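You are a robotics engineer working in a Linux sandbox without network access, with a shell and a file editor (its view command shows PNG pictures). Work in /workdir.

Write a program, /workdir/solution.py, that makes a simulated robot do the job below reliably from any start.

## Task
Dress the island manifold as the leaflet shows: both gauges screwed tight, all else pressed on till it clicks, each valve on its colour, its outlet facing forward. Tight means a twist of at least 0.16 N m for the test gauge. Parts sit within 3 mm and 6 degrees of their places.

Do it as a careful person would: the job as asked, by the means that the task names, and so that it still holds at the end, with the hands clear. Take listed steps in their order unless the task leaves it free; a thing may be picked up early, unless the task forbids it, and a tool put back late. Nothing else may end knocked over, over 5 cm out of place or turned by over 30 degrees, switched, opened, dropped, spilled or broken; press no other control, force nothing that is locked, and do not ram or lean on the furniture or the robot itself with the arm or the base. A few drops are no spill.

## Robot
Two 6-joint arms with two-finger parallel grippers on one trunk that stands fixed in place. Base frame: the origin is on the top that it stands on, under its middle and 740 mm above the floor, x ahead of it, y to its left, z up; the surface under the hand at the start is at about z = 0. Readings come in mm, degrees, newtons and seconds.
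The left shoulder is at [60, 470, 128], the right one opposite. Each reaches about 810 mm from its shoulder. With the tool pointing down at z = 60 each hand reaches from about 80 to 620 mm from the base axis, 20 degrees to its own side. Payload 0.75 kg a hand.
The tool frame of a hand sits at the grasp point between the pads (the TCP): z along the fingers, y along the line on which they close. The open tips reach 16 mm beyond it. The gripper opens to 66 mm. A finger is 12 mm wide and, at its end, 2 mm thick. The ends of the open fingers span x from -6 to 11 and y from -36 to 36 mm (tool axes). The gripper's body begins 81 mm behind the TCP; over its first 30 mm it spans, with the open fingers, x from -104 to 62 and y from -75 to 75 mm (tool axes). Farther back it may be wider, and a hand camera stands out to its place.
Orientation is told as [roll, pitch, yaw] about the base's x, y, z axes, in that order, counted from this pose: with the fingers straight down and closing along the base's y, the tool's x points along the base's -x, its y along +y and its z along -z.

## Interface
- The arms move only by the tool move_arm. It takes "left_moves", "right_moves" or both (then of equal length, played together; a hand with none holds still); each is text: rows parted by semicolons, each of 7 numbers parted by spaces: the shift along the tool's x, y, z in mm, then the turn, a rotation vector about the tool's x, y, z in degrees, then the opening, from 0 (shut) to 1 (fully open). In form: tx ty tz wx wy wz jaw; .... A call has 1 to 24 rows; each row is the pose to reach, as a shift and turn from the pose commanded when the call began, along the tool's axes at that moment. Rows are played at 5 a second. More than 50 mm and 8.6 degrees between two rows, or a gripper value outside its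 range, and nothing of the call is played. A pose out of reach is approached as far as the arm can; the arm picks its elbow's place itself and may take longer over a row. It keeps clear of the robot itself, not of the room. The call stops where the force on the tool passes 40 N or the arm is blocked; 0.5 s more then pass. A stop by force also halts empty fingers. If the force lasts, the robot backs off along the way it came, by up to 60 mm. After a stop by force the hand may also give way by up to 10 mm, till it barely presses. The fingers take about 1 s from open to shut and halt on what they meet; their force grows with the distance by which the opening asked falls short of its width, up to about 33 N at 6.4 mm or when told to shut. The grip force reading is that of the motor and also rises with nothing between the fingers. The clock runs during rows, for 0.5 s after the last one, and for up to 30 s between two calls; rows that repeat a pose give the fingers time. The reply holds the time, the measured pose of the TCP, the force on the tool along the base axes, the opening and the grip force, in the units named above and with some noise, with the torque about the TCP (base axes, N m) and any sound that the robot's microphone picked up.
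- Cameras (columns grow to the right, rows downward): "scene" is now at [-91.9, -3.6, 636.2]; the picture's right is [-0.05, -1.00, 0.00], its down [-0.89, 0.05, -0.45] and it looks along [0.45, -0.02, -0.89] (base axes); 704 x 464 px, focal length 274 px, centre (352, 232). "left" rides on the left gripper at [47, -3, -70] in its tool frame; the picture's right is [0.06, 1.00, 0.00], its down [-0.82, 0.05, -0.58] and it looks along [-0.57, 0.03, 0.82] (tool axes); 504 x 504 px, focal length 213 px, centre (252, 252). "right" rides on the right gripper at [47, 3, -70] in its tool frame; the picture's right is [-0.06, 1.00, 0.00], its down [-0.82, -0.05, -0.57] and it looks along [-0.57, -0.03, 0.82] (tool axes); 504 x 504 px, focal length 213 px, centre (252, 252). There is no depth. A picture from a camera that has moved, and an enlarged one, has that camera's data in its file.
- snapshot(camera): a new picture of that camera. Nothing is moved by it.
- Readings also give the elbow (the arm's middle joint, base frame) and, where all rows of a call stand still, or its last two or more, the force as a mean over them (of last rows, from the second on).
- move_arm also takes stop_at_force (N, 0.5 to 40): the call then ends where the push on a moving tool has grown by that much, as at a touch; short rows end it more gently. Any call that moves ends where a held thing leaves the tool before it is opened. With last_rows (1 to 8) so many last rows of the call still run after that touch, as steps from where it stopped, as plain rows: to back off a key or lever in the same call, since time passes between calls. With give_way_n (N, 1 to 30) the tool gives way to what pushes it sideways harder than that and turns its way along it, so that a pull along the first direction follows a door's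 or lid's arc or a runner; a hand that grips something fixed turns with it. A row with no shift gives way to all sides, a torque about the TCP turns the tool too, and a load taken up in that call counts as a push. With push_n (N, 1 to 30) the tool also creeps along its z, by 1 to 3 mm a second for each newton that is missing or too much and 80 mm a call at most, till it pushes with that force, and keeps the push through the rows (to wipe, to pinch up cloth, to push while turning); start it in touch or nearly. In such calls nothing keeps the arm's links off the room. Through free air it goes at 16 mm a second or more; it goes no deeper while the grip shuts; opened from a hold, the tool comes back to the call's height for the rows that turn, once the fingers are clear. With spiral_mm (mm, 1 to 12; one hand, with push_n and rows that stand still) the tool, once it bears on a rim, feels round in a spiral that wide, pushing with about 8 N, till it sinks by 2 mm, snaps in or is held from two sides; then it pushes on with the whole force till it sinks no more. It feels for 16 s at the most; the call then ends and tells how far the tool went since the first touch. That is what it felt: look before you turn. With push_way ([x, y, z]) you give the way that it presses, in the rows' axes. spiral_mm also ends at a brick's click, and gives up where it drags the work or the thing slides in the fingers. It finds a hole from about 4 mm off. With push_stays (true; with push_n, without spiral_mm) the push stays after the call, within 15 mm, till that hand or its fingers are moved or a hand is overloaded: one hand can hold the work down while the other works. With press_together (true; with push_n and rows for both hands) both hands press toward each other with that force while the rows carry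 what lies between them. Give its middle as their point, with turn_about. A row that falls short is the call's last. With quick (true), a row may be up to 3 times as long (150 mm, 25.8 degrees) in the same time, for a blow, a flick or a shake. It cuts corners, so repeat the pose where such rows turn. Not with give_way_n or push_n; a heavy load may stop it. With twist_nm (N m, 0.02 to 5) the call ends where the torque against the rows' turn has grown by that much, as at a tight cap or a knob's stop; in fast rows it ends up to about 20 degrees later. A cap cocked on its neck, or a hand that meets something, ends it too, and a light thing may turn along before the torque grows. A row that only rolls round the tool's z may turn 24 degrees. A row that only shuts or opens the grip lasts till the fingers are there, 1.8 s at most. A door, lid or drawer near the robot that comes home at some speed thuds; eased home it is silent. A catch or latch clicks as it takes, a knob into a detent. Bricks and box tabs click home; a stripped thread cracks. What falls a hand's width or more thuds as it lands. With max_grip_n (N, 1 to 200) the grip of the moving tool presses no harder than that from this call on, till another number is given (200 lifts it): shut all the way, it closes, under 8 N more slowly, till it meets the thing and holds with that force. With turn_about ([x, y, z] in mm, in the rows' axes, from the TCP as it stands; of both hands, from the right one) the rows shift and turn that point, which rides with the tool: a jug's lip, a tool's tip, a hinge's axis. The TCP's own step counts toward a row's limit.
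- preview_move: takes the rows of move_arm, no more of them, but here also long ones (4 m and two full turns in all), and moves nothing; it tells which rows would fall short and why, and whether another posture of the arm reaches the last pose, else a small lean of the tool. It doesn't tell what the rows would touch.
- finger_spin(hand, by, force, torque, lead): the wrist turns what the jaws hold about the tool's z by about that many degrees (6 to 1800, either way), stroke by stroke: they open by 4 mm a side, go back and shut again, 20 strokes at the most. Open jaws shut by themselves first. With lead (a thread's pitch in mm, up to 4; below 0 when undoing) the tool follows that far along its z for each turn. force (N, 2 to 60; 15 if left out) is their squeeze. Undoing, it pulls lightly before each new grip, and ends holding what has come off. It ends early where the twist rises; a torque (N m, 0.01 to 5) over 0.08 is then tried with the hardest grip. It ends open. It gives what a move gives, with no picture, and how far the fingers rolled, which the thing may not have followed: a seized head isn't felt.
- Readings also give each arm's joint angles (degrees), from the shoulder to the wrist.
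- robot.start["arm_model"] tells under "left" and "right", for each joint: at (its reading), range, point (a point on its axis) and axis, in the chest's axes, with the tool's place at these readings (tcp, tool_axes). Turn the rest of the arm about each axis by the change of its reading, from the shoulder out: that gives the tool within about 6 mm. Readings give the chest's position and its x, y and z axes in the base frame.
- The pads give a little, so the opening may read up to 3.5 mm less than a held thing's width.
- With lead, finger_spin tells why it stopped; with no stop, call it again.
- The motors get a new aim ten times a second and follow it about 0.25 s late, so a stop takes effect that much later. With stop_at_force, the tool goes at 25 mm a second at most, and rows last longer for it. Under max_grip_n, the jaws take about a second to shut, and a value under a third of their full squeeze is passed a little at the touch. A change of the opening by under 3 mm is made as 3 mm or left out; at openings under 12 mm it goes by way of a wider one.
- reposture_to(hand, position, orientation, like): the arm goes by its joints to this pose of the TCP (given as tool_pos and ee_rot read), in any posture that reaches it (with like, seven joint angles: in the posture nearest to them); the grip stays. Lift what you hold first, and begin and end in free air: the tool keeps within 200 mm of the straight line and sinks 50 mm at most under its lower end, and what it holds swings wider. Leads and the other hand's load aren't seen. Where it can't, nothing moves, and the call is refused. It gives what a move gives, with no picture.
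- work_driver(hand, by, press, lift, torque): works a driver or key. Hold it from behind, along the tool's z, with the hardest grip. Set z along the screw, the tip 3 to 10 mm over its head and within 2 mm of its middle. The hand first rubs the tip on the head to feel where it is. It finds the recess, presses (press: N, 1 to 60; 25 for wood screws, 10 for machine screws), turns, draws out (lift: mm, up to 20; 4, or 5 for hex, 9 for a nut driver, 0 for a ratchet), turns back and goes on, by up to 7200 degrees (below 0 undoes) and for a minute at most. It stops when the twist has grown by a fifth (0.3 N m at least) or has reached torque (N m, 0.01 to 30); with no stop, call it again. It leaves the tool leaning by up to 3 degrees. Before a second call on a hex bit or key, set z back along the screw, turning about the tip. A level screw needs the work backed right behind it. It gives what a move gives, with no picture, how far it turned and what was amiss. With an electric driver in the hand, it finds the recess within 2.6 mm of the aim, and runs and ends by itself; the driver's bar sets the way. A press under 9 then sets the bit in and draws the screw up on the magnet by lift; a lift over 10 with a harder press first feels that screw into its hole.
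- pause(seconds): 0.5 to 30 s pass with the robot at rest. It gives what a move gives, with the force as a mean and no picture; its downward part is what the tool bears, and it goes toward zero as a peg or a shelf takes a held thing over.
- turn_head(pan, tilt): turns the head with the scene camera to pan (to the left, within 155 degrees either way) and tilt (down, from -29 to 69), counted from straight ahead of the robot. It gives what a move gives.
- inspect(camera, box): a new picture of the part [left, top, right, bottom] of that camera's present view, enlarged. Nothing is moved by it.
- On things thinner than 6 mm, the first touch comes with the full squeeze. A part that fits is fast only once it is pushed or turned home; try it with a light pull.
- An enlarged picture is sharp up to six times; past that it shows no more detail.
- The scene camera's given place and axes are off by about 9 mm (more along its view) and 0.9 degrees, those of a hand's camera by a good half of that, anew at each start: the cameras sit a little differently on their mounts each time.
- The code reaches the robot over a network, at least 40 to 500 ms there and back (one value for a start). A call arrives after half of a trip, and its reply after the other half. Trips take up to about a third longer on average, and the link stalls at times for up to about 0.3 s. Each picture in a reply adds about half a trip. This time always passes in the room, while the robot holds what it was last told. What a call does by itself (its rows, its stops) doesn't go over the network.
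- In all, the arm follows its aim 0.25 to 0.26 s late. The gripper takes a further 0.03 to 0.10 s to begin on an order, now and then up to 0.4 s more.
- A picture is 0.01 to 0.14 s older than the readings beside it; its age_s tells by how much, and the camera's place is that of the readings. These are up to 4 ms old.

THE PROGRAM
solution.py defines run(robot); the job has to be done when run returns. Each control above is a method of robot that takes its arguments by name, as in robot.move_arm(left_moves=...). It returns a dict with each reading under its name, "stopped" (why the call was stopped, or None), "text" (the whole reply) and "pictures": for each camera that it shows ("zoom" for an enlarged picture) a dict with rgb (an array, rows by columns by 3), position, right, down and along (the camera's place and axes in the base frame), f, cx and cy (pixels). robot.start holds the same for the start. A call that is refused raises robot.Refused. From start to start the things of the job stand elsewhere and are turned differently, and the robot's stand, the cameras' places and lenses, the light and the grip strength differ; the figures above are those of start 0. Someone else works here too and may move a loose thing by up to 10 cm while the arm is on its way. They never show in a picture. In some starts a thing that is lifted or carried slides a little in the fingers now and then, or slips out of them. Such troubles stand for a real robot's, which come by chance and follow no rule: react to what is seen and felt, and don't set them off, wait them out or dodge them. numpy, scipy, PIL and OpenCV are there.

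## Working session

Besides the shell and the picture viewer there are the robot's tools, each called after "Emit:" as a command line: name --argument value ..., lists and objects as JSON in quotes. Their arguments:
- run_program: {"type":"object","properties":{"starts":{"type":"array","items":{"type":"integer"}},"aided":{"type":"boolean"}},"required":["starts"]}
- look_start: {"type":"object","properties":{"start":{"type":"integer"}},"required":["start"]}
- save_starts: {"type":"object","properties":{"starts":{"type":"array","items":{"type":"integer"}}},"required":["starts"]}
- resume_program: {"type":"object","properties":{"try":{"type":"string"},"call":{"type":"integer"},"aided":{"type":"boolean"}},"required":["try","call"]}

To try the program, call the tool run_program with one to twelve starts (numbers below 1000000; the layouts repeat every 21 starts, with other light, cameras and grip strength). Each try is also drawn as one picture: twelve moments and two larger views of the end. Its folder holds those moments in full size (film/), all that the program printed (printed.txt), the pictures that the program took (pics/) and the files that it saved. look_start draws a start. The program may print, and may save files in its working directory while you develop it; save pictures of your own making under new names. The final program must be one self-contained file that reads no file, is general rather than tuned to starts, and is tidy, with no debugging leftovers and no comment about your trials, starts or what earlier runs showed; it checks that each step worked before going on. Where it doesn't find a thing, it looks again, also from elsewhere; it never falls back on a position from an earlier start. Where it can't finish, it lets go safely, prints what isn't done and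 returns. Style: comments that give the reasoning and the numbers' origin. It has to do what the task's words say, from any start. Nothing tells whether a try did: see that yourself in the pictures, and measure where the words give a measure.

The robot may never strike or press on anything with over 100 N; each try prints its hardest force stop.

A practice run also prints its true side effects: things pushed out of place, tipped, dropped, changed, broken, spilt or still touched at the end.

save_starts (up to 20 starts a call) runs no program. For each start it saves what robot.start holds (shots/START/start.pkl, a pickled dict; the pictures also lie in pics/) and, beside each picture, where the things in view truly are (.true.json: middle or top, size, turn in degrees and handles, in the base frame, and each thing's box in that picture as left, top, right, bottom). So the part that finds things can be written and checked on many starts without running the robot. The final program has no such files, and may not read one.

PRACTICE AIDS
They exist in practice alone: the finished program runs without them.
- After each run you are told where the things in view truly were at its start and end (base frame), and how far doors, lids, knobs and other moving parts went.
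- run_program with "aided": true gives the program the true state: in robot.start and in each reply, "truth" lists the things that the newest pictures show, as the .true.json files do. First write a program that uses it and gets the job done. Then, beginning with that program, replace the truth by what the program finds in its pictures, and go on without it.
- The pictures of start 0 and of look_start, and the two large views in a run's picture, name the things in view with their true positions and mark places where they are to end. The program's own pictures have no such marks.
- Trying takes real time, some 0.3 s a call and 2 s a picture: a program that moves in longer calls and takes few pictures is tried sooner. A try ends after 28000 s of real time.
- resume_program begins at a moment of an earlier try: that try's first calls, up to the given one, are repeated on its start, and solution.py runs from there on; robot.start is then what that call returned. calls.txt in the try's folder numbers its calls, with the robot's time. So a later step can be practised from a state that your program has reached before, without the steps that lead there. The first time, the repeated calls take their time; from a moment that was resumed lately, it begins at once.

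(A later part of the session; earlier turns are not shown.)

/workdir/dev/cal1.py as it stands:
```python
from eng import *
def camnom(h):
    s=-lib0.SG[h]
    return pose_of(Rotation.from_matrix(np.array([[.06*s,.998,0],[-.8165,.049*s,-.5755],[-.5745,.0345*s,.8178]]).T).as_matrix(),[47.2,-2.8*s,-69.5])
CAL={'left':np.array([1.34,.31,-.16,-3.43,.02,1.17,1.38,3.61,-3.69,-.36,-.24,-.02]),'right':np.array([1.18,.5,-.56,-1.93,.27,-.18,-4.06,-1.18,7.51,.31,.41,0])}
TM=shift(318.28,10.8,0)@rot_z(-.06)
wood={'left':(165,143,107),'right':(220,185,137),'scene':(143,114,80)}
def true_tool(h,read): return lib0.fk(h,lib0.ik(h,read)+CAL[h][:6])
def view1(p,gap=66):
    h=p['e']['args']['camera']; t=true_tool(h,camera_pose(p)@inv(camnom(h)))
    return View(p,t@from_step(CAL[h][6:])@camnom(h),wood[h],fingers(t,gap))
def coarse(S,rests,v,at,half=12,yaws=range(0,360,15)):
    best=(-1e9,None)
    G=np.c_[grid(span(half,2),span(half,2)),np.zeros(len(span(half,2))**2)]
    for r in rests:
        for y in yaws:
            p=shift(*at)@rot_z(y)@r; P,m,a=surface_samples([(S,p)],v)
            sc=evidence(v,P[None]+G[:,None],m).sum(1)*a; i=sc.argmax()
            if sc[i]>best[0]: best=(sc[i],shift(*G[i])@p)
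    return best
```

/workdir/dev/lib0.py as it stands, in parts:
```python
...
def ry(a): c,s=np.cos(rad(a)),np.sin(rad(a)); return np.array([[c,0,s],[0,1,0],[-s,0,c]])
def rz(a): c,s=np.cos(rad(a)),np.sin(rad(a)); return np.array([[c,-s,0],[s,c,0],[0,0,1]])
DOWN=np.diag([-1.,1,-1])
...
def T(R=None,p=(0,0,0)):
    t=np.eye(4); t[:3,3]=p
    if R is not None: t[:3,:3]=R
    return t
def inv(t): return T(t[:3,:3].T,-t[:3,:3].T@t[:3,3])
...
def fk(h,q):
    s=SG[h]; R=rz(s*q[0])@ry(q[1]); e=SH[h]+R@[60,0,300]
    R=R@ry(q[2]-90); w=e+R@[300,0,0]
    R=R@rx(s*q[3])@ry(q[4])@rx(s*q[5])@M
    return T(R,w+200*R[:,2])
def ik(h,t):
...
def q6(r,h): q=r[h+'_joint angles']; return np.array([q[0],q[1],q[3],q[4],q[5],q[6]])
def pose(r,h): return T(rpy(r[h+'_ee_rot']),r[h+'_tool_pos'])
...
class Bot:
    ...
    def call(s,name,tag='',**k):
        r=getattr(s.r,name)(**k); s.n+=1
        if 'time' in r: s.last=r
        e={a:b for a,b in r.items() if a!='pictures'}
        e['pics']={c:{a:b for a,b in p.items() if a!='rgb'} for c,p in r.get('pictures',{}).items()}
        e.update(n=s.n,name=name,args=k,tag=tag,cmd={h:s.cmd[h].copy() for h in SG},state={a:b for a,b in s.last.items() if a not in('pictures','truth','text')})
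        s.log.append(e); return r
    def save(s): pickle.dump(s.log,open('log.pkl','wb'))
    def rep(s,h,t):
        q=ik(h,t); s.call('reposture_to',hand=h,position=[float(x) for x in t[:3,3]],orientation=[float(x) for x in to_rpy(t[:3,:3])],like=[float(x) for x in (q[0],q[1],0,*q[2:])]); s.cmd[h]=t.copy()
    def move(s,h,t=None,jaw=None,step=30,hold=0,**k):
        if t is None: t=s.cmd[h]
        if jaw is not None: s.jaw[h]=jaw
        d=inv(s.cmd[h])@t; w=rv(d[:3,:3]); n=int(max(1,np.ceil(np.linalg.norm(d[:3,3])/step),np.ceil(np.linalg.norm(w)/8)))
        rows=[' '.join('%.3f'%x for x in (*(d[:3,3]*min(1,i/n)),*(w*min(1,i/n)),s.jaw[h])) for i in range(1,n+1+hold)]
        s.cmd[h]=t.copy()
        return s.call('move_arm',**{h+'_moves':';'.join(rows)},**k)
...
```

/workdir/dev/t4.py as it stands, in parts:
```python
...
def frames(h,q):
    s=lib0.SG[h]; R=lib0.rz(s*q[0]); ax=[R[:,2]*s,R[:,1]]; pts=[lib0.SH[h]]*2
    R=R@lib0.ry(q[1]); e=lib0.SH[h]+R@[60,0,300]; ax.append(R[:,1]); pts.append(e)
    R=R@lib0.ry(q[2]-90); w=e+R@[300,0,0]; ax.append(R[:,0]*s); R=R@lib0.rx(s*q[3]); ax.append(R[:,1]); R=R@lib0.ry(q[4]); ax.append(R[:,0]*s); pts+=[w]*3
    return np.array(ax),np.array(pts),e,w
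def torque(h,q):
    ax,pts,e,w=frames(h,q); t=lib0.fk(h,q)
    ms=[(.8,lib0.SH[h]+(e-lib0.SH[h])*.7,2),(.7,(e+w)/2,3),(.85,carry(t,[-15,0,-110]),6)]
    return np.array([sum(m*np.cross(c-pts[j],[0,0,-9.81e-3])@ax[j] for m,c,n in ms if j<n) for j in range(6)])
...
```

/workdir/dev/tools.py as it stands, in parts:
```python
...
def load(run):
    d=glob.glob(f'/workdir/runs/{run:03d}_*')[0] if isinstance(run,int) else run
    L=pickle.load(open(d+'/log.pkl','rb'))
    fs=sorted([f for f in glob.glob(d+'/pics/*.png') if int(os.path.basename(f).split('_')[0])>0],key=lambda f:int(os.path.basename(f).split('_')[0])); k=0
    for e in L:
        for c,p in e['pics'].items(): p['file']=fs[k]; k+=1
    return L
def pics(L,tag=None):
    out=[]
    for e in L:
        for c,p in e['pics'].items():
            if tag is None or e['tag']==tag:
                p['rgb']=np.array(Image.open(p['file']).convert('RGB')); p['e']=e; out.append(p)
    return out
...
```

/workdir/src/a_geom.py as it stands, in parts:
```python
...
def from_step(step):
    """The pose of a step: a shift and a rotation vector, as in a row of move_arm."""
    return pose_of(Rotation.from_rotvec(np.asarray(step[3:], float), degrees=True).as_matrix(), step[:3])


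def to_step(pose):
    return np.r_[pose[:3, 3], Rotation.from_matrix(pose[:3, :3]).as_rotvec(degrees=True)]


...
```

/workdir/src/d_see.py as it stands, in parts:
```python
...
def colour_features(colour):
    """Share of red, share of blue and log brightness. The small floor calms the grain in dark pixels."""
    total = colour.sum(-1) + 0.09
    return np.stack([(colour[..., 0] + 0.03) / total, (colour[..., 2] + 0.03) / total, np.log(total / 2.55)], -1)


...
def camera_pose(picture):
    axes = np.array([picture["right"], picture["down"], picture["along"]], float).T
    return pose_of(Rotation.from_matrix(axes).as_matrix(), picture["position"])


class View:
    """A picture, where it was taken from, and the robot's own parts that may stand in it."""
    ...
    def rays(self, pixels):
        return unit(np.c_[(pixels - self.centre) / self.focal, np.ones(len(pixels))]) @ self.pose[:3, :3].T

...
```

View /workdir/pics/a.png

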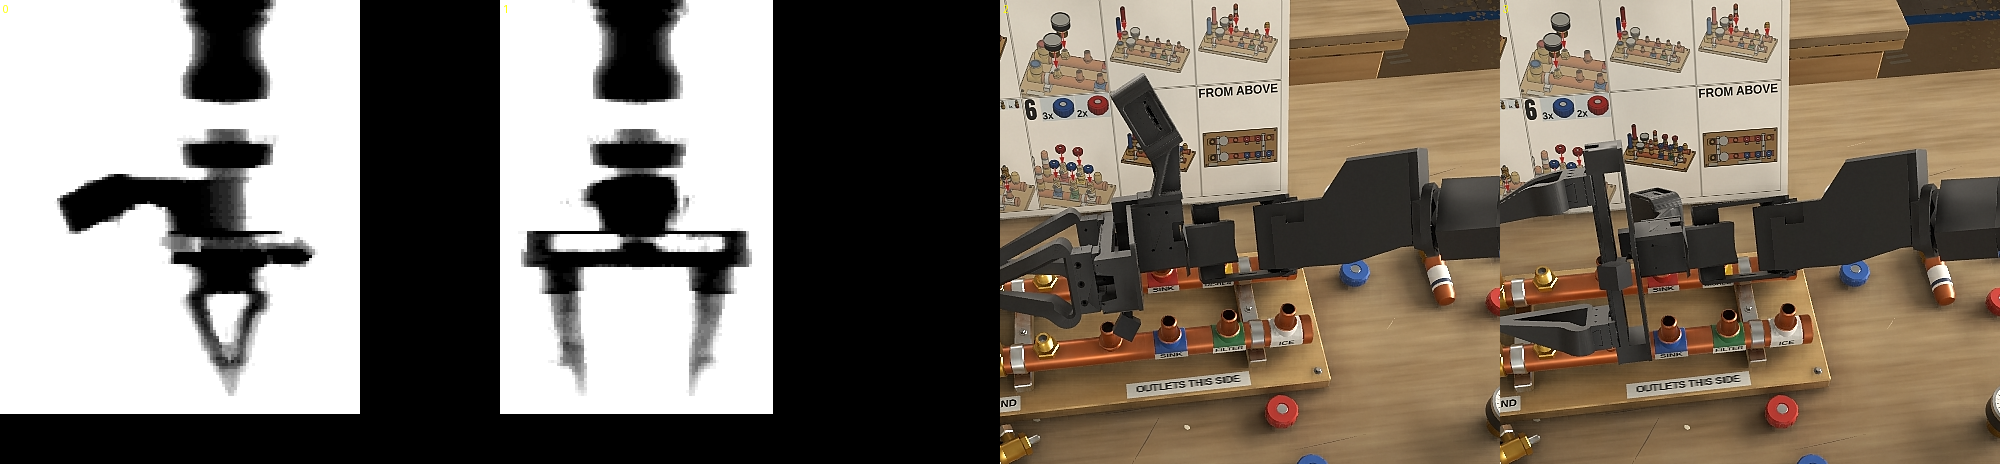

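```bash
cd /workdir/dev; export OMP_NUM_THREADS=1 OPENBLAS_NUM_THREADS=1; cat > t7.py <<'EOF'
from cal1 import *
exec(open('t4.py').read().split('def frames')[1].split('def run')[0].join(['def frames','']))
rows={'left':[],'right':[]}; mounts={'left':[],'right':[]}
for run in (5,6,7):
    for e in load(run):
        for c,p in e['pics'].items():
            h=e['args']['camera']
            if h!='scene': mounts[h].append(to_step(inv(camnom(h))@inv(lib0.pose(e['state'],h))@camera_pose(p)))
        if e['name']!='pause': continue
        for h in rows:
            t=lib0.pose(e,h); q=lib0.ik(h,t); qc=lib0.ik(h,e['cmd'][h])
            if q is None or qc is None or np.abs(qc-q).max()>5 or (rows[h] and np.abs(rows[h][-1][0]-q).max()<.3): continue
            ax,pts,_,_=frames(h,q); F=np.array(e[h+'_mean force']); Mo=np.array(e[h+'_wrist_torque'])
            tau=np.array([ax[j]@(np.cross(t[:3,3]-pts[j],F)/1000+Mo) for j in range(6)])
            rows[h].append((q,qc-q,tau,torque(h,q)))
for h in rows:
    print(h,len(rows[h]),'mount',np.mean(mounts[h],0),np.std(mounts[h],0))
    q,e,tau,g=map(np.array,zip(*rows[h]))
    for j in range(6):
        A=np.c_[tau[:,j],g[:,j],np.ones(len(e))]; c=np.linalg.lstsq(A,e[:,j],rcond=None)[0]
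        print(j,'coef',np.round(c,3),'res %.3f'%(A@c-e[:,j]).std(),'tau pct',np.percentile(tau[:,j],[3,25,50,75,97]),'e',np.percentile(e[:,j]-A[:,1:]@c[1:],[3,25,50,75,97]))
# finger tips
J=pics(load(6),'jaw')
for p,h,gap in ((J[0],'left',66),(J[6],'right',66)):
    v=View(p,from_step(CAL[h][6:])@camnom(h),wood[h]); f=colour_features(v.colour); dark=((f[...,0]<.375)&(f[...,2]<-.3)).astype(np.uint8)
    n,lab=cv2.connectedComponents(cv2.morphologyEx(dark,cv2.MORPH_OPEN,np.ones((3,3))))
    for s,x0 in ((-1,100),(1,400)):
        ids=np.bincount(lab[330:400,x0-60:x0+60].ravel())[1:].argmax()+1; yy,xx=np.nonzero(lab==ids); k=(yy<330)&((xx<252) if s<0 else (xx>252))&(abs(xx-252)<130)
        u=np.c_[xx,yy][k]; r=v.rays(u.astype(float)); P=v.eye+r*((s*33-v.eye[1])/r[:,1:2])
        hull=cv2.convexHull(np.float32(P[:,[0,2]][P[:,2]>-12]))[:,0]; print(h,s,np.round(cv2.approxPolyDP(hull,.4,True)[:,0],1).tolist())
EOF
python3 t7.py
```

```text
left 43 mount [-0.19  0.1  -0.3   0.04  0.03 -0.02] [0.38 0.4  0.24 0.05 0.05 0.04]
0 coef [-0.05  0.    0.  ] res 0.106 tau pct [-0.84 -0.04  0.04  0.25  0.88] e [-0.19 -0.09 -0.01  0.08  0.19]
1 coef [-0.16 -0.03 -0.4 ] res 0.560 tau pct [-1.34 -0.83  0.11  0.41  1.32] e [-1.1  -0.4   0.3   0.42  0.6 ]
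2 coef [-0.12 -0.37  0.92] res 0.159 tau pct [-3.52 -2.14 -1.05  2.41  3.97] e [-0.63 -0.18  0.09  0.31  0.48]
3 coef [-0.25 -1.02 -0.04] res 0.136 tau pct [-0.37 -0.07  0.    0.09  0.22] e [-0.25 -0.11  0.02  0.09  0.23]
4 coef [ 0.04 -0.33 -0.04] res 0.189 tau pct [-2.56 -1.14  0.15  1.43  3.01] e [-0.35 -0.14 -0.02  0.18  0.34]
5 coef [-1.08 -0.51  0.03] res 0.215 tau pct [-0.04 -0.02  0.    0.02  0.06] e [-0.43 -0.13 -0.02  0.14  0.36]
right 64 mount [-0.64 -0.4   0.59  0.02  0.05 -0.02] [0.91 0.81 0.54 0.04 0.05 0.04]
0 coef [-0.03  0.    0.  ] res 0.090 tau pct [-0.92 -0.07  0.05  0.16  0.96] e [-0.16 -0.05 -0.    0.04  0.15]
1 coef [-0.03 -0.16  0.29] res 0.490 tau pct [-1.59 -1.23 -0.45  0.25  1.85] e [-1.    0.    0.1   0.38  0.59]
2 coef [-0.12 -0.33  0.75] res 0.224 tau pct [-3.85 -1.7  -1.08  0.42  3.85] e [-0.64 -0.09  0.12  0.29  0.61]
3 coef [ 0.12 -0.79 -0.05] res 0.197 tau pct [-0.33 -0.06  0.03  0.08  0.25] e [-0.37 -0.12  0.01  0.15  0.29]
4 coef [ 0.03 -0.28 -0.02] res 0.224 tau pct [-3.2  -0.38  0.09  0.36  2.67] e [-0.5  -0.09  0.03  0.1   0.34]
5 coef [-1.05 -0.85  0.09] res 0.274 tau pct [-0.1  -0.04 -0.01  0.02  0.08] e [-0.54 -0.17  0.03  0.24  0.49]
left -1 [[17.200000762939453, -11.899999618530273], [11.800000190734863, 6.300000190734863], [8.699999809265137, 13.5], [6.900000095367432, 15.399999618530273], [-1.0, 11.300000190734863], [-6.0, -11.199999809265137], [-5.400000095367432, -11.899999618530273]]
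left 1 [[17.799999237060547, -11.899999618530273], [9.0, 13.699999809265137], [7.300000190734863, 17.399999618530273], [6.300000190734863, 18.399999618530273], [4.5, 18.700000762939453], [-0.10000000149011612, 18.299999237060547], [-2.299999952316284, 16.200000762939453], [-6.5, -11.199999809265137], [-5.800000190734863, -12.0]]
right -1 [[16.100000381469727, -11.899999618530273], [16.5, -11.600000381469727], [10.600000381469727, 7.199999809265137], [6.199999809265137, 16.100000381469727], [0.10000000149011612, 16.200000762939453], [-1.5, 14.800000190734863], [-2.9000000953674316, 10.800000190734863], [-7.400000095367432, -11.800000190734863]]
right 1 [[17.299999237060547, -11.800000190734863], [9.800000190734863, 10.899999618530273], [8.399999618530273, 12.300000190734863], [1.7999999523162842, 12.199999809265137], [0.4000000059604645, 11.5], [-3.9000000953674316, -11.800000190734863]]
```

```bash
cd /workdir/dev; export OMP_NUM_THREADS=1 OPENBLAS_NUM_THREADS=1; cat > t8.py <<'EOF'
from cal1 import *
for run in (5,6,7):
  A={'left':[],'right':[]}
  for e in load(run):
    for c,p in e['pics'].items():
        h=e['args']['camera']
        if h!='scene':
            t=lib0.pose(e['state'],h); f=lib0.fk(h,lib0.q6(e['state'],h)); c=camera_pose(p)@inv(camnom(h))
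            A[h].append(np.r_[t[:3,3]-f[:3,3],c[:3,3]-f[:3,3],c[:3,3]-t[:3,3],t[:3,3]])
  for h in A:
    if A[h]: print(run,h,np.mean(A[h],0)[:9],np.std(A[h],0)[:9])
  if run==6: print(np.array(A['right'])[::3])
L=load(7)
print(np.array([np.r_[lib0.pose(e,'right')[:3,3]-lib0.fk('right',lib0.q6(e,'right'))[:3,3],lib0.ik('right',e['cmd']['right'])-lib0.ik('right',lib0.pose(e,'right'))] for e in L[-40:] if e['name']=='move_arm']))
EOF
python3 t8.py
```

```text
5 left [-0.26  0.31  0.37 -0.52 -0.05  0.74 -0.26 -0.36  0.38] [0.28 0.24 0.35 0.27 0.29 0.33 0.22 0.19 0.14]
5 right [-0.18 -0.33  0.46  0.77 -1.36 -0.28  0.95 -1.03 -0.74] [0.3  0.22 0.31 0.32 0.26 0.31 0.21 0.19 0.16]
6 left [-0.3   0.36  0.28 -0.71  0.06  0.45 -0.41 -0.3   0.18] [0.25 0.23 0.21 0.2  0.29 0.26 0.17 0.23 0.18]
6 right [-0.35 -0.19  0.25  0.44 -1.24 -0.55  0.79 -1.05 -0.8 ] [0.2  0.21 0.3  0.29 0.31 0.33 0.2  0.21 0.13]
[[  -0.66   -0.09    0.29    0.14   -1.11   -0.48    0.8    -1.02   -0.77  300.6  -470.    325.2 ]
 [  -0.52   -0.09    0.59    0.26   -1.16   -0.13    0.78   -1.07   -0.71  300.9  -470.    325.  ]
 [  -0.67   -0.03   -0.06    0.43   -0.69   -0.57    1.1    -0.66   -0.51  360.5  -328.5   108.  ]
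 [  -0.4    -0.48    0.57    0.39   -1.71   -0.27    0.79   -1.23   -0.84  361.   -346.3   111.7 ]
 [  -0.72    0.08   -0.14   -0.03   -1.24   -1.05    0.69   -1.32   -0.91  324.8  -381.     98.1 ]
 [  -0.05   -0.37    0.79    0.78   -1.21    0.12    0.83   -0.83   -0.67  453.2  -235.3   114.6 ]
 [  -0.48   -0.13   -0.19    0.03   -1.45   -0.83    0.52   -1.31   -0.65  387.4  -276.4    93.6 ]
 [  -0.4    -0.05    0.08    0.46   -1.13   -0.68    0.86   -1.08   -0.77  388.4  -412.3    77.5 ]
 [  -0.47   -0.05   -0.01    0.02   -0.87   -1.01    0.49   -0.82   -0.99  348.6  -430.8    66.3 ]
 [  -0.37    0.1    -0.06    0.33   -0.89   -0.91    0.71   -0.99   -0.85  191.3  -443.    102.2 ]
 [  -0.2    -0.4     0.41    1.01   -0.98   -0.55    1.21   -0.58   -0.96  184.4  -370.1    84.6 ]
 [  -0.16   -0.31    0.53    0.43   -1.34   -0.39    0.59   -1.04   -0.92  211.5  -110.8   166.8 ]
 [  -0.11   -0.66   -0.03    0.85   -1.87   -0.79    0.95   -1.21   -0.76  301.5  -199.8   166.8 ]]
[[-0.23  0.03  0.55 -0.12  0.01 -0.1  -0.21 -0.28  0.05]
 [-0.29 -0.73  0.    0.01  0.04 -1.18 -0.19  0.26  0.17]
 [-0.08 -0.63  0.14  0.13  0.03 -1.16 -0.18  0.2   0.48]
 [-0.15 -0.49  0.08  0.12 -0.2  -1.08 -0.1   0.29  0.35]
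 [-0.1  -0.35  0.26  0.11 -0.18 -0.41 -0.12 -0.11  0.35]
 [-0.05 -0.12  0.02 -0.01 -0.16 -0.72 -0.11  0.03  0.22]
 [-0.29 -0.6  -0.41 -0.09 -0.38 -0.45 -0.11 -0.02  0.14]
 [-0.3  -0.09  0.17 -0.04 -1.29 -1.11 -0.13  0.34  0.09]]
```

```bash
cd /workdir
cat > dev/e4.py <<'EOF'
def run(robot):
    b=Bot(robot)
    for h,p,tilt,yaw in (('right',[150,-30,0],0,0),('right',[270,-260,0],0,0),('right',[150,-40,0],20,0),('left',[150,230,0],0,0)):
        t=T(rz(yaw)@ry(-tilt)@DOWN,np.array(p)+[0,0,120]); b.rep(h,t); b.move(h,jaw=0,hold=4)
        t[2,3]=35; b.move(h,t,step=15)
        for k in range(16):
            t=t.copy(); t[2,3]-=5; r=b.move(h,t,hold=2,tag='press')
            if r['stopped'] or np.linalg.norm(r[h+'_force'])>30: break
            if k==9: b.call('snapshot',camera=h,tag='load')
        print(h,k,r['stopped'],r[h+'_force'])
        b.call('snapshot',camera=h,tag='load')
        t=t.copy(); t[2,3]=150; b.move(h,t,step=15)
    b.save()
EOF
sed -i 's/def move(s,h,t=None,jaw=None,step=30,hold=0,\*\*k):/def move(s,h,t=None,jaw=None,step=30,hold=0,tag="",**k):/; s/return s.call(.move_arm.,\*\*{h/return s.call("move_arm",tag=tag,**{h/' dev/lib0.py; cat dev/lib0.py dev/e4.py > solution.py
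```

```text
(no output)
```

Emit:
run_program --starts '[1]'

```text
start 1: the program ran to its end; ended at 67 s after 42 calls; force stops 1, the hardest at 48 N; side effects: none; picture: runs/008_start1/film.png
truly, at the start (base frame, mm): red banded valve middle [492.0, 306.0, 12.0], turned 138.0 degrees; red handwheel middle [308.0, -407.0, 10.0], turned 106.0 degrees; yellow banded valve middle [109.0, 72.0, 12.0], turned -152.0 degrees; red handwheel middle [202.0, -132.0, 10.0], turned -115.0 degrees; blue banded valve middle [211.0, 272.0, 12.0], turned -1.0 degrees; blue handwheel middle [390.0, -431.0, 10.0], turned 19.0 degrees; green banded valve middle [484.0, 417.0, 12.0], turned 165.0 degrees; blue handwheel middle [133.0, -150.0, 10.0], turned 148.0 degrees; white banded valve middle [198.0, 149.0, 12.0], turned 0.0 degrees; blue handwheel middle [369.0, -250.0, 10.0], turned -172.0 degrees; test gauge middle [163.0, -358.0, 25.0], turned -107.0 degrees; water hammer arrester middle [465.0, 231.0, 12.0], turned -36.0 degrees; red supply pipe middle [376.0, 363.0, 61.0], turned -104.0 degrees; test gauge middle [454.0, -252.0, 25.0], turned -157.0 degrees; water hammer arrester middle [361.0, -346.0, 13.0], turned 178.0 degrees; blue supply pipe middle [362.0, 308.0, 61.0], turned -104.0 degrees
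truly, at the end (base frame, mm): red banded valve middle [492.0, 306.0, 12.0], turned 138.0 degrees; red handwheel middle [308.0, -407.0, 10.0], turned 106.0 degrees; yellow banded valve middle [109.0, 72.0, 12.0], turned -152.0 degrees; red handwheel middle [202.0, -132.0, 10.0], turned -115.0 degrees; blue banded valve middle [211.0, 272.0, 12.0], turned -1.0 degrees; blue handwheel middle [390.0, -431.0, 10.0], turned 19.0 degrees; green banded valve middle [484.0, 417.0, 12.0], turned 165.0 degrees; blue handwheel middle [133.0, -150.0, 10.0], turned 148.0 degrees; white banded valve middle [198.0, 149.0, 12.0], turned 0.0 degrees; blue handwheel middle [369.0, -250.0, 10.0], turned -172.0 degrees; test gauge middle [163.0, -358.0, 25.0], turned -107.0 degrees; water hammer arrester middle [465.0, 231.0, 12.0], turned -36.0 degrees; red supply pipe middle [376.0, 363.0, 61.0], turned -104.0 degrees; test gauge middle [454.0, -252.0, 25.0], turned -157.0 degrees; water hammer arrester middle [361.0, -346.0, 13.0], turned 178.0 degrees; blue supply pipe middle [362.0, 308.0, 61.0], turned -104.0 degrees
right 5 None [-2.0, -8.7, 31.8]
right 4 None [-4.2, -4.0, 30.4]
right 5 None [-5.1, -10.6, 35.7]
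left 4 stopped in row 3 (left hand): the force on the tool passed its limit at 48 N (the readings are from after the stop); the commanded pose is now the measured one [-2.6, 4.7, 1.8]
```

```bash
cd /workdir/dev; export OMP_NUM_THREADS=1 OPENBLAS_NUM_THREADS=1; cat > t9.py <<'EOF'
from cal1 import *
exec(open('t4.py').read().split('def frames')[1].split('def run')[0].join(['def frames','']))
for e in load(8):
    if e['tag']!='press': print(e['name']) if e['name']=='reposture_to' else 0; continue
    h='left' if 'left_moves' in e['args'] else 'right'
    t=lib0.pose(e,h); q=lib0.ik(h,t); qc=lib0.ik(h,e['cmd'][h]); ax,pts,_,_=frames(h,q); F=np.array(e.get(h+'_mean force',e[h+'_force']))
    tau=np.array([ax[j]@(np.cross(t[:3,3]-pts[j],F)/1000) for j in range(6)])
    if e['n']%2: print(true_tool(h,t)[:3,3].round(1),F.round(1),e[h+'_wrist_torque'],(qc-q),tau.round(1))
EOF
python3 t9.py
```

```text
reposture_to
[147.2 -28.7  21.6] [0.2 1.9 4.2] [-0.26, 0.05, 0.0] [ 0.02 -0.46  0.33  0.05 -0.57 -0.01] [ 0.1 -2.1 -1.7  0.  -0.4  0. ]
[147.  -28.9  16.9] [ 0.4  0.6 16. ] [-0.4, 0.15, 0.07] [ 0.03  0.19  0.38  0.   -1.08  0.03] [-0.1 -7.3 -4.4 -0.  -0.1  0. ]
[147.  -29.   16.9] [-1.6 -8.6 31.8] [-0.58, 0.28, 0.11] [ 0.02  1.42  0.46  0.02 -1.98  0.11] [ -0.1 -13.3  -5.2  -0.    1.8  -0. ]
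reposture_to
[ 270.  -257.7   29.1] [0.9 1.1 4.6] [-0.16, 0.23, -0.1] [-0.12 -0.24  0.16 -0.   -0.35 -0.12] [ 0.  -1.5 -1.6  0.  -0.3  0. ]
[ 269.2 -257.9   19.4] [1.  1.3 4.2] [-0.12, 0.26, -0.05] [-0.18 -0.07  0.05 -0.   -0.4  -0.18] [ 0.1 -1.4 -1.6  0.  -0.3 -0. ]
[ 269.7 -257.2   16.3] [-4.4 -3.9 31.2] [-0.34, 0.55, 0.02] [-0.18  0.9   0.54 -0.   -1.72 -0.18] [ 0.1 -8.6 -4.4  0.1  1.2  0. ]
reposture_to
[145.8 -37.2  28.9] [-0.2  1.6  4.5] [-0.21, 0.04, -0.13] [-0.03 -0.15 -0.12 -0.26 -0.19  0.11] [ 0.2 -2.1 -1.7 -0.3 -0.3  0. ]
[145.6 -36.6  19.2] [-0.3  1.8  5.5] [-0.14, 0.1, -0.06] [-0.05 -0.21  0.07 -0.3  -0.31  0.16] [ 0.3 -2.6 -2.  -0.3 -0.3 -0. ]
[145.4 -36.5  19.1] [-3.2 -5.2 23.6] [-0.46, 0.14, -0.12] [-0.24  0.95  0.24 -0.15 -1.4   0.54] [ 0.9 -9.6 -4.  -0.7  1.2  0. ]
reposture_to
[152.2 230.4  24.4] [ 0.4 -1.   4.8] [0.26, 0.16, 0.07] [-0.23 -0.01  0.01  0.23 -0.15 -0.19] [-0.  -1.3 -1.5 -0.  -0.2  0. ]
[151.9 230.8  17. ] [-1.8  3.1 21.3] [0.36, 0.33, -0.02] [-0.22  0.5   0.11  0.23 -0.75 -0.18] [ 0.2 -5.1 -3.   0.1  0.7 -0. ]
```

```bash
cd /workdir; ls; ls src dev runs
```

```text
dev
pics
runs
shots
solution.py
src
start0
dev:
ba0.py
cal1.py
col0.py
e1.py
e2.py
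e3.py
e4.py
eng.py
lib0.py
man1.pkl
man2.pkl
man3.pkl
models.py
t1.py
t2.py
t3.py
t4.py
t5.py
t6.py
t7.py
t8.py
t9.py
tools.py

runs:
002_start1
003_start1
004_start1
005_start1
006_start1
007_start1
008_start1

src:
a_geom.py
b_shape.py
d_see.py
```

```bash
cd /workdir; cat src/a_geom.py src/b_shape.py
```

```text
import itertools

import cv2
import numpy as np
from scipy.spatial.transform import Rotation

# --------------------------------------------------------------------------------------------------
# Poses: 4 x 4 matrices in mm; all angles in degrees.
# --------------------------------------------------------------------------------------------------

X, Y, Z = np.eye(3)
norm = np.linalg.norm


def pose_of(rotation=None, place=(0, 0, 0)):
    pose = np.eye(4)
    pose[:3, 3] = place
    if rotation is not None:
        pose[:3, :3] = rotation
    return pose


def shift(x=0.0, y=0.0, z=0.0):
    return pose_of(None, (x, y, z))


def axis_turn(axis, angle):
    i, j = (axis + 1) % 3, (axis + 2) % 3
    pose = np.eye(4)
    pose[i, i] = pose[j, j] = np.cos(np.radians(angle))
    pose[j, i] = np.sin(np.radians(angle))
    pose[i, j] = -pose[j, i]
    return pose


def rot_x(angle):
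    return axis_turn(0, angle)


def rot_y(angle):
    return axis_turn(1, angle)


def rot_z(angle):
    return axis_turn(2, angle)


def inv(pose):
    return pose_of(pose[:3, :3].T, -pose[:3, :3].T @ pose[:3, 3])


def carry(pose, points):
    return np.asarray(points, float) @ pose[:3, :3].T + pose[:3, 3]


def from_step(step):
    """The pose of a step: a shift and a rotation vector, as in a row of move_arm."""
    return pose_of(Rotation.from_rotvec(np.asarray(step[3:], float), degrees=True).as_matrix(), step[:3])


def to_step(pose):
    return np.r_[pose[:3, 3], Rotation.from_matrix(pose[:3, :3]).as_rotvec(degrees=True)]


def unit(vector):
    return vector / np.maximum(norm(vector, axis=-1, keepdims=True), 1e-9)


def angle_between(a, b):
    return np.degrees(np.arccos(np.clip(unit(a) @ unit(b), -1, 1)))


def heading(vector):
    return np.degrees(np.arctan2(vector[1], vector[0]))


def wrap(angle):
    return (angle + 180) % 360 - 180


def grid(*ranges):
    return np.array(list(itertools.product(*ranges)), float)


def span(half, step):
    return np.arange(-round(half / step), round(half / step) + 1) * step


# --------------------------------------------------------------------------------------------------
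# Shapes: solids of cones and prisms, each with a material, that rays can be cast on.
# --------------------------------------------------------------------------------------------------

WOOD, BOARD, BRASS, COPPER, STEEL, WHITE, BLACK, RED, BLUE, GREEN, YELLOW, OTHER = range(12)
UP = np.eye(4)


class Shape:
    def __init__(self, spacing):
        self.spacing = spacing                  # between the sample points on an edge, mm
        self.cone_rows, self.prism_rows, self.edge_rows = [], [], []

    def turned(self, frame, *profile):
        """A turned surface about the frame's z: (radius, height), material, (radius, height), ..."""
        for (r0, h0), material, (r1, h1) in zip(profile[0::2], profile[1::2], profile[2::2]):
            h1 = h1 if abs(h1 - h0) > 0.01 else h0 + 0.01           # a flat ring is a very flat cone
            self.cone_rows.append([*frame[:3, 3], *frame[:3, 2], r0, h0, r1, h1, material])
        for radius, height in profile[0::2]:
            a = np.linspace(0, 2 * np.pi, int(6.3 * radius / self.spacing), endpoint=False)
            out = np.c_[np.cos(a), np.sin(a), 0 * a]
            self.edge_rows.append(np.c_[carry(frame, radius * out + height * Z), np.cross(Z, out) @ frame[:3, :3].T])
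        return self

    def prism(self, frame, corners, low, high, material):
        """A convex prism along the frame's z; its corners go round anticlockwise."""
        foot = carry(frame, [(*corner, low) for corner in corners])
        rise = (high - low) * frame[:3, 2]
        sides = np.roll(foot, -1, 0) - foot
        normals = np.r_[unit(np.cross(sides, rise)), unit(np.array([-rise, rise]))]
        planes = np.c_[normals, np.sum(normals * np.r_[foot, [foot[0], foot[0] + rise]], 1)]
        middle = foot.mean(0) + rise / 2
        self.prism_rows.append((np.resize(planes, (8, 4)), [*middle, norm(foot - middle, axis=1).max(), material]))
        for start, way in [*zip(foot, sides), *zip(foot + rise, sides), *[(corner, rise) for corner in foot]]:
            count = int(norm(way) / self.spacing)
            share = (np.arange(count)[:, None] + 0.5) / max(count, 1)
            self.edge_rows.append(np.c_[start + share * way, np.tile(unit(way), (count, 1))])
        return self

    def box(self, frame, x, y, z, material):
        return self.prism(frame, [(x[0], y[0]), (x[1], y[0]), (x[1], y[1]), (x[0], y[1])], *z, material)

    def hexagon(self, frame, across, low, high, material):
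        """A flat faces the frame's x."""
        a = np.radians(np.arange(30, 390, 60))
        return self.prism(frame, across / 3 ** 0.5 * np.c_[np.cos(a), np.sin(a)], low, high, material)

    def done(self):
        self.cones = np.array(self.cone_rows, float).reshape(-1, 11)
        self.planes = np.array([row[0] for row in self.prism_rows]).reshape(-1, 8, 4)
        self.edges = np.concatenate(self.edge_rows)
        r0, h0, r1, h1, material = self.cones[:, 6:].T
        balls = np.c_[self.cones[:, :3] + self.cones[:, 3:6] * (h0 + h1)[:, None] / 2,
                      np.hypot(np.maximum(r0, r1), (h1 - h0) / 2), material]
        self.balls = np.r_[balls, np.array([row[1] for row in self.prism_rows]).reshape(-1, 5)]
        low, high = self.edges[:, :3].min(0), self.edges[:, :3].max(0)
        self.middle, self.radius = (low + high) / 2, norm(high - low) / 2 + 2
        return self

    def cast(self, eye, rays):
        """Distance and material of the first hit of each unit ray; inf and WOOD for a miss."""
        depth, material = np.full(len(rays), np.inf), np.full(len(rays), WOOD)
        to_ball = self.balls[:, :3] - eye
        touch = np.sum(to_ball ** 2, 1) - self.balls[:, 3] ** 2
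        ray, solid = np.nonzero(rays @ to_ball.T > np.where(touch > 0, np.sqrt(np.abs(touch)), -np.inf))
        on_cone = solid < len(self.cones)
        reach = np.empty(len(ray))
        with np.errstate(invalid="ignore", divide="ignore"):
            reach[on_cone] = cone_hits(self.cones[solid[on_cone]], eye, rays[ray[on_cone]])
            reach[~on_cone] = prism_hits(self.planes[solid[~on_cone] - len(self.cones)], eye, rays[ray[~on_cone]])
        order = np.flatnonzero(np.isfinite(reach))
        order = order[np.argsort(-reach[order])]                    # the nearest hit is written last
        depth[ray[order]], material[ray[order]] = reach[order], self.balls[solid[order], 4]
        return depth, material

    def contour(self, eye):
        """Points and directions of all lines where an edge may show: corners, rims and cones' sides."""
        cones = self.cones[np.abs(self.cones[:, 9] - self.cones[:, 7]) > self.spacing / 2]
        origin, axis = cones[:, :3], cones[:, 3:6]
        r0, h0, r1, h1 = cones[:, 6:10].T[:, :, None]
        height = np.sum((eye - origin) * axis, 1, keepdims=True)
        radial = eye - origin - height * axis
        # A line of sight grazes the cone at this angle round its axis, counted from the eye's side.
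        cos = (r0 + (r1 - r0) * (height - h0) / (h1 - h0)) / np.maximum(norm(radial, axis=1, keepdims=True), 1e-6)
        cos = np.clip(cos, -1, 1)
        count = np.ceil(np.abs(h1 - h0)[:, 0] / self.spacing).astype(int)
        index = np.repeat(np.arange(len(cones)), count)
        share = ((np.arange(len(index)) - (np.cumsum(count) - count)[index] + 0.5) / count[index])[:, None]
        rows = [self.edges]
        for side in (-1, 1):
            out = cos * unit(radial) + side * np.sqrt(1 - cos ** 2) * np.cross(axis, unit(radial))
            start, way = origin + h0 * axis + r0 * out, (h1 - h0) * axis + (r1 - r0) * out
            rows.append(np.c_[start[index] + share * way[index], unit(way)[index]])
        rows = np.concatenate(rows)
        return rows[:, :3], rows[:, 3:]


def cone_hits(cones, eye, rays):
    offset, axis = eye - cones[:, :3], cones[:, 3:6]
    r0, h0, r1, h1 = cones[:, 6:10].T
    slope = (r1 - r0) / (h1 - h0)
    height, climb = np.sum(offset * axis, 1), np.sum(rays * axis, 1)
    radius = r0 + slope * (height - h0)
    a = 1 - climb ** 2 * (1 + slope ** 2)
    b = np.sum(offset * rays, 1) - height * climb - radius * slope * climb
    c = np.sum(offset ** 2, 1) - height ** 2 - radius ** 2
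    roots = (-b + np.array([[-1], [1]]) * np.sqrt(b * b - a * c)) / a
    share = (height + roots * climb - h0) / (h1 - h0)
    return np.where((roots > 0) & (share >= 0) & (share <= 1), roots, np.inf).min(0)


def prism_hits(planes, eye, rays):
    closing = np.einsum("npk,nk->np", planes[..., :3], rays)
    reach = (planes[..., 3] - planes[..., :3] @ eye) / closing
    enter = np.where(closing < 0, reach, -np.inf).max(1)
    leave = np.where(closing >= 0, reach, np.inf).min(1)
    return np.where((enter <= leave) & (enter > 0), enter, np.inf)


def cast_all(things, eye, rays):
    """The first hit on any of the (shape, pose) pairs: distance, material and the pair's index."""
    depth, material, owner = np.full(len(rays), np.inf), np.full(len(rays), WOOD), np.full(len(rays), -1)
    for index, (shape, pose) in enumerate(things):
        to_middle = carry(pose, shape.middle) - eye
        touch = to_middle @ to_middle - shape.radius ** 2
        near = np.flatnonzero(rays @ to_middle > (np.sqrt(touch) if touch > 0 else -np.inf))
        if len(near):
            reach, found = shape.cast(carry(inv(pose), eye), rays[near] @ pose[:3, :3])
            first = reach < depth[near]
            depth[near[first]], material[near[first]], owner[near[first]] = reach[first], found[first], index
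    return depth, material, owner
```

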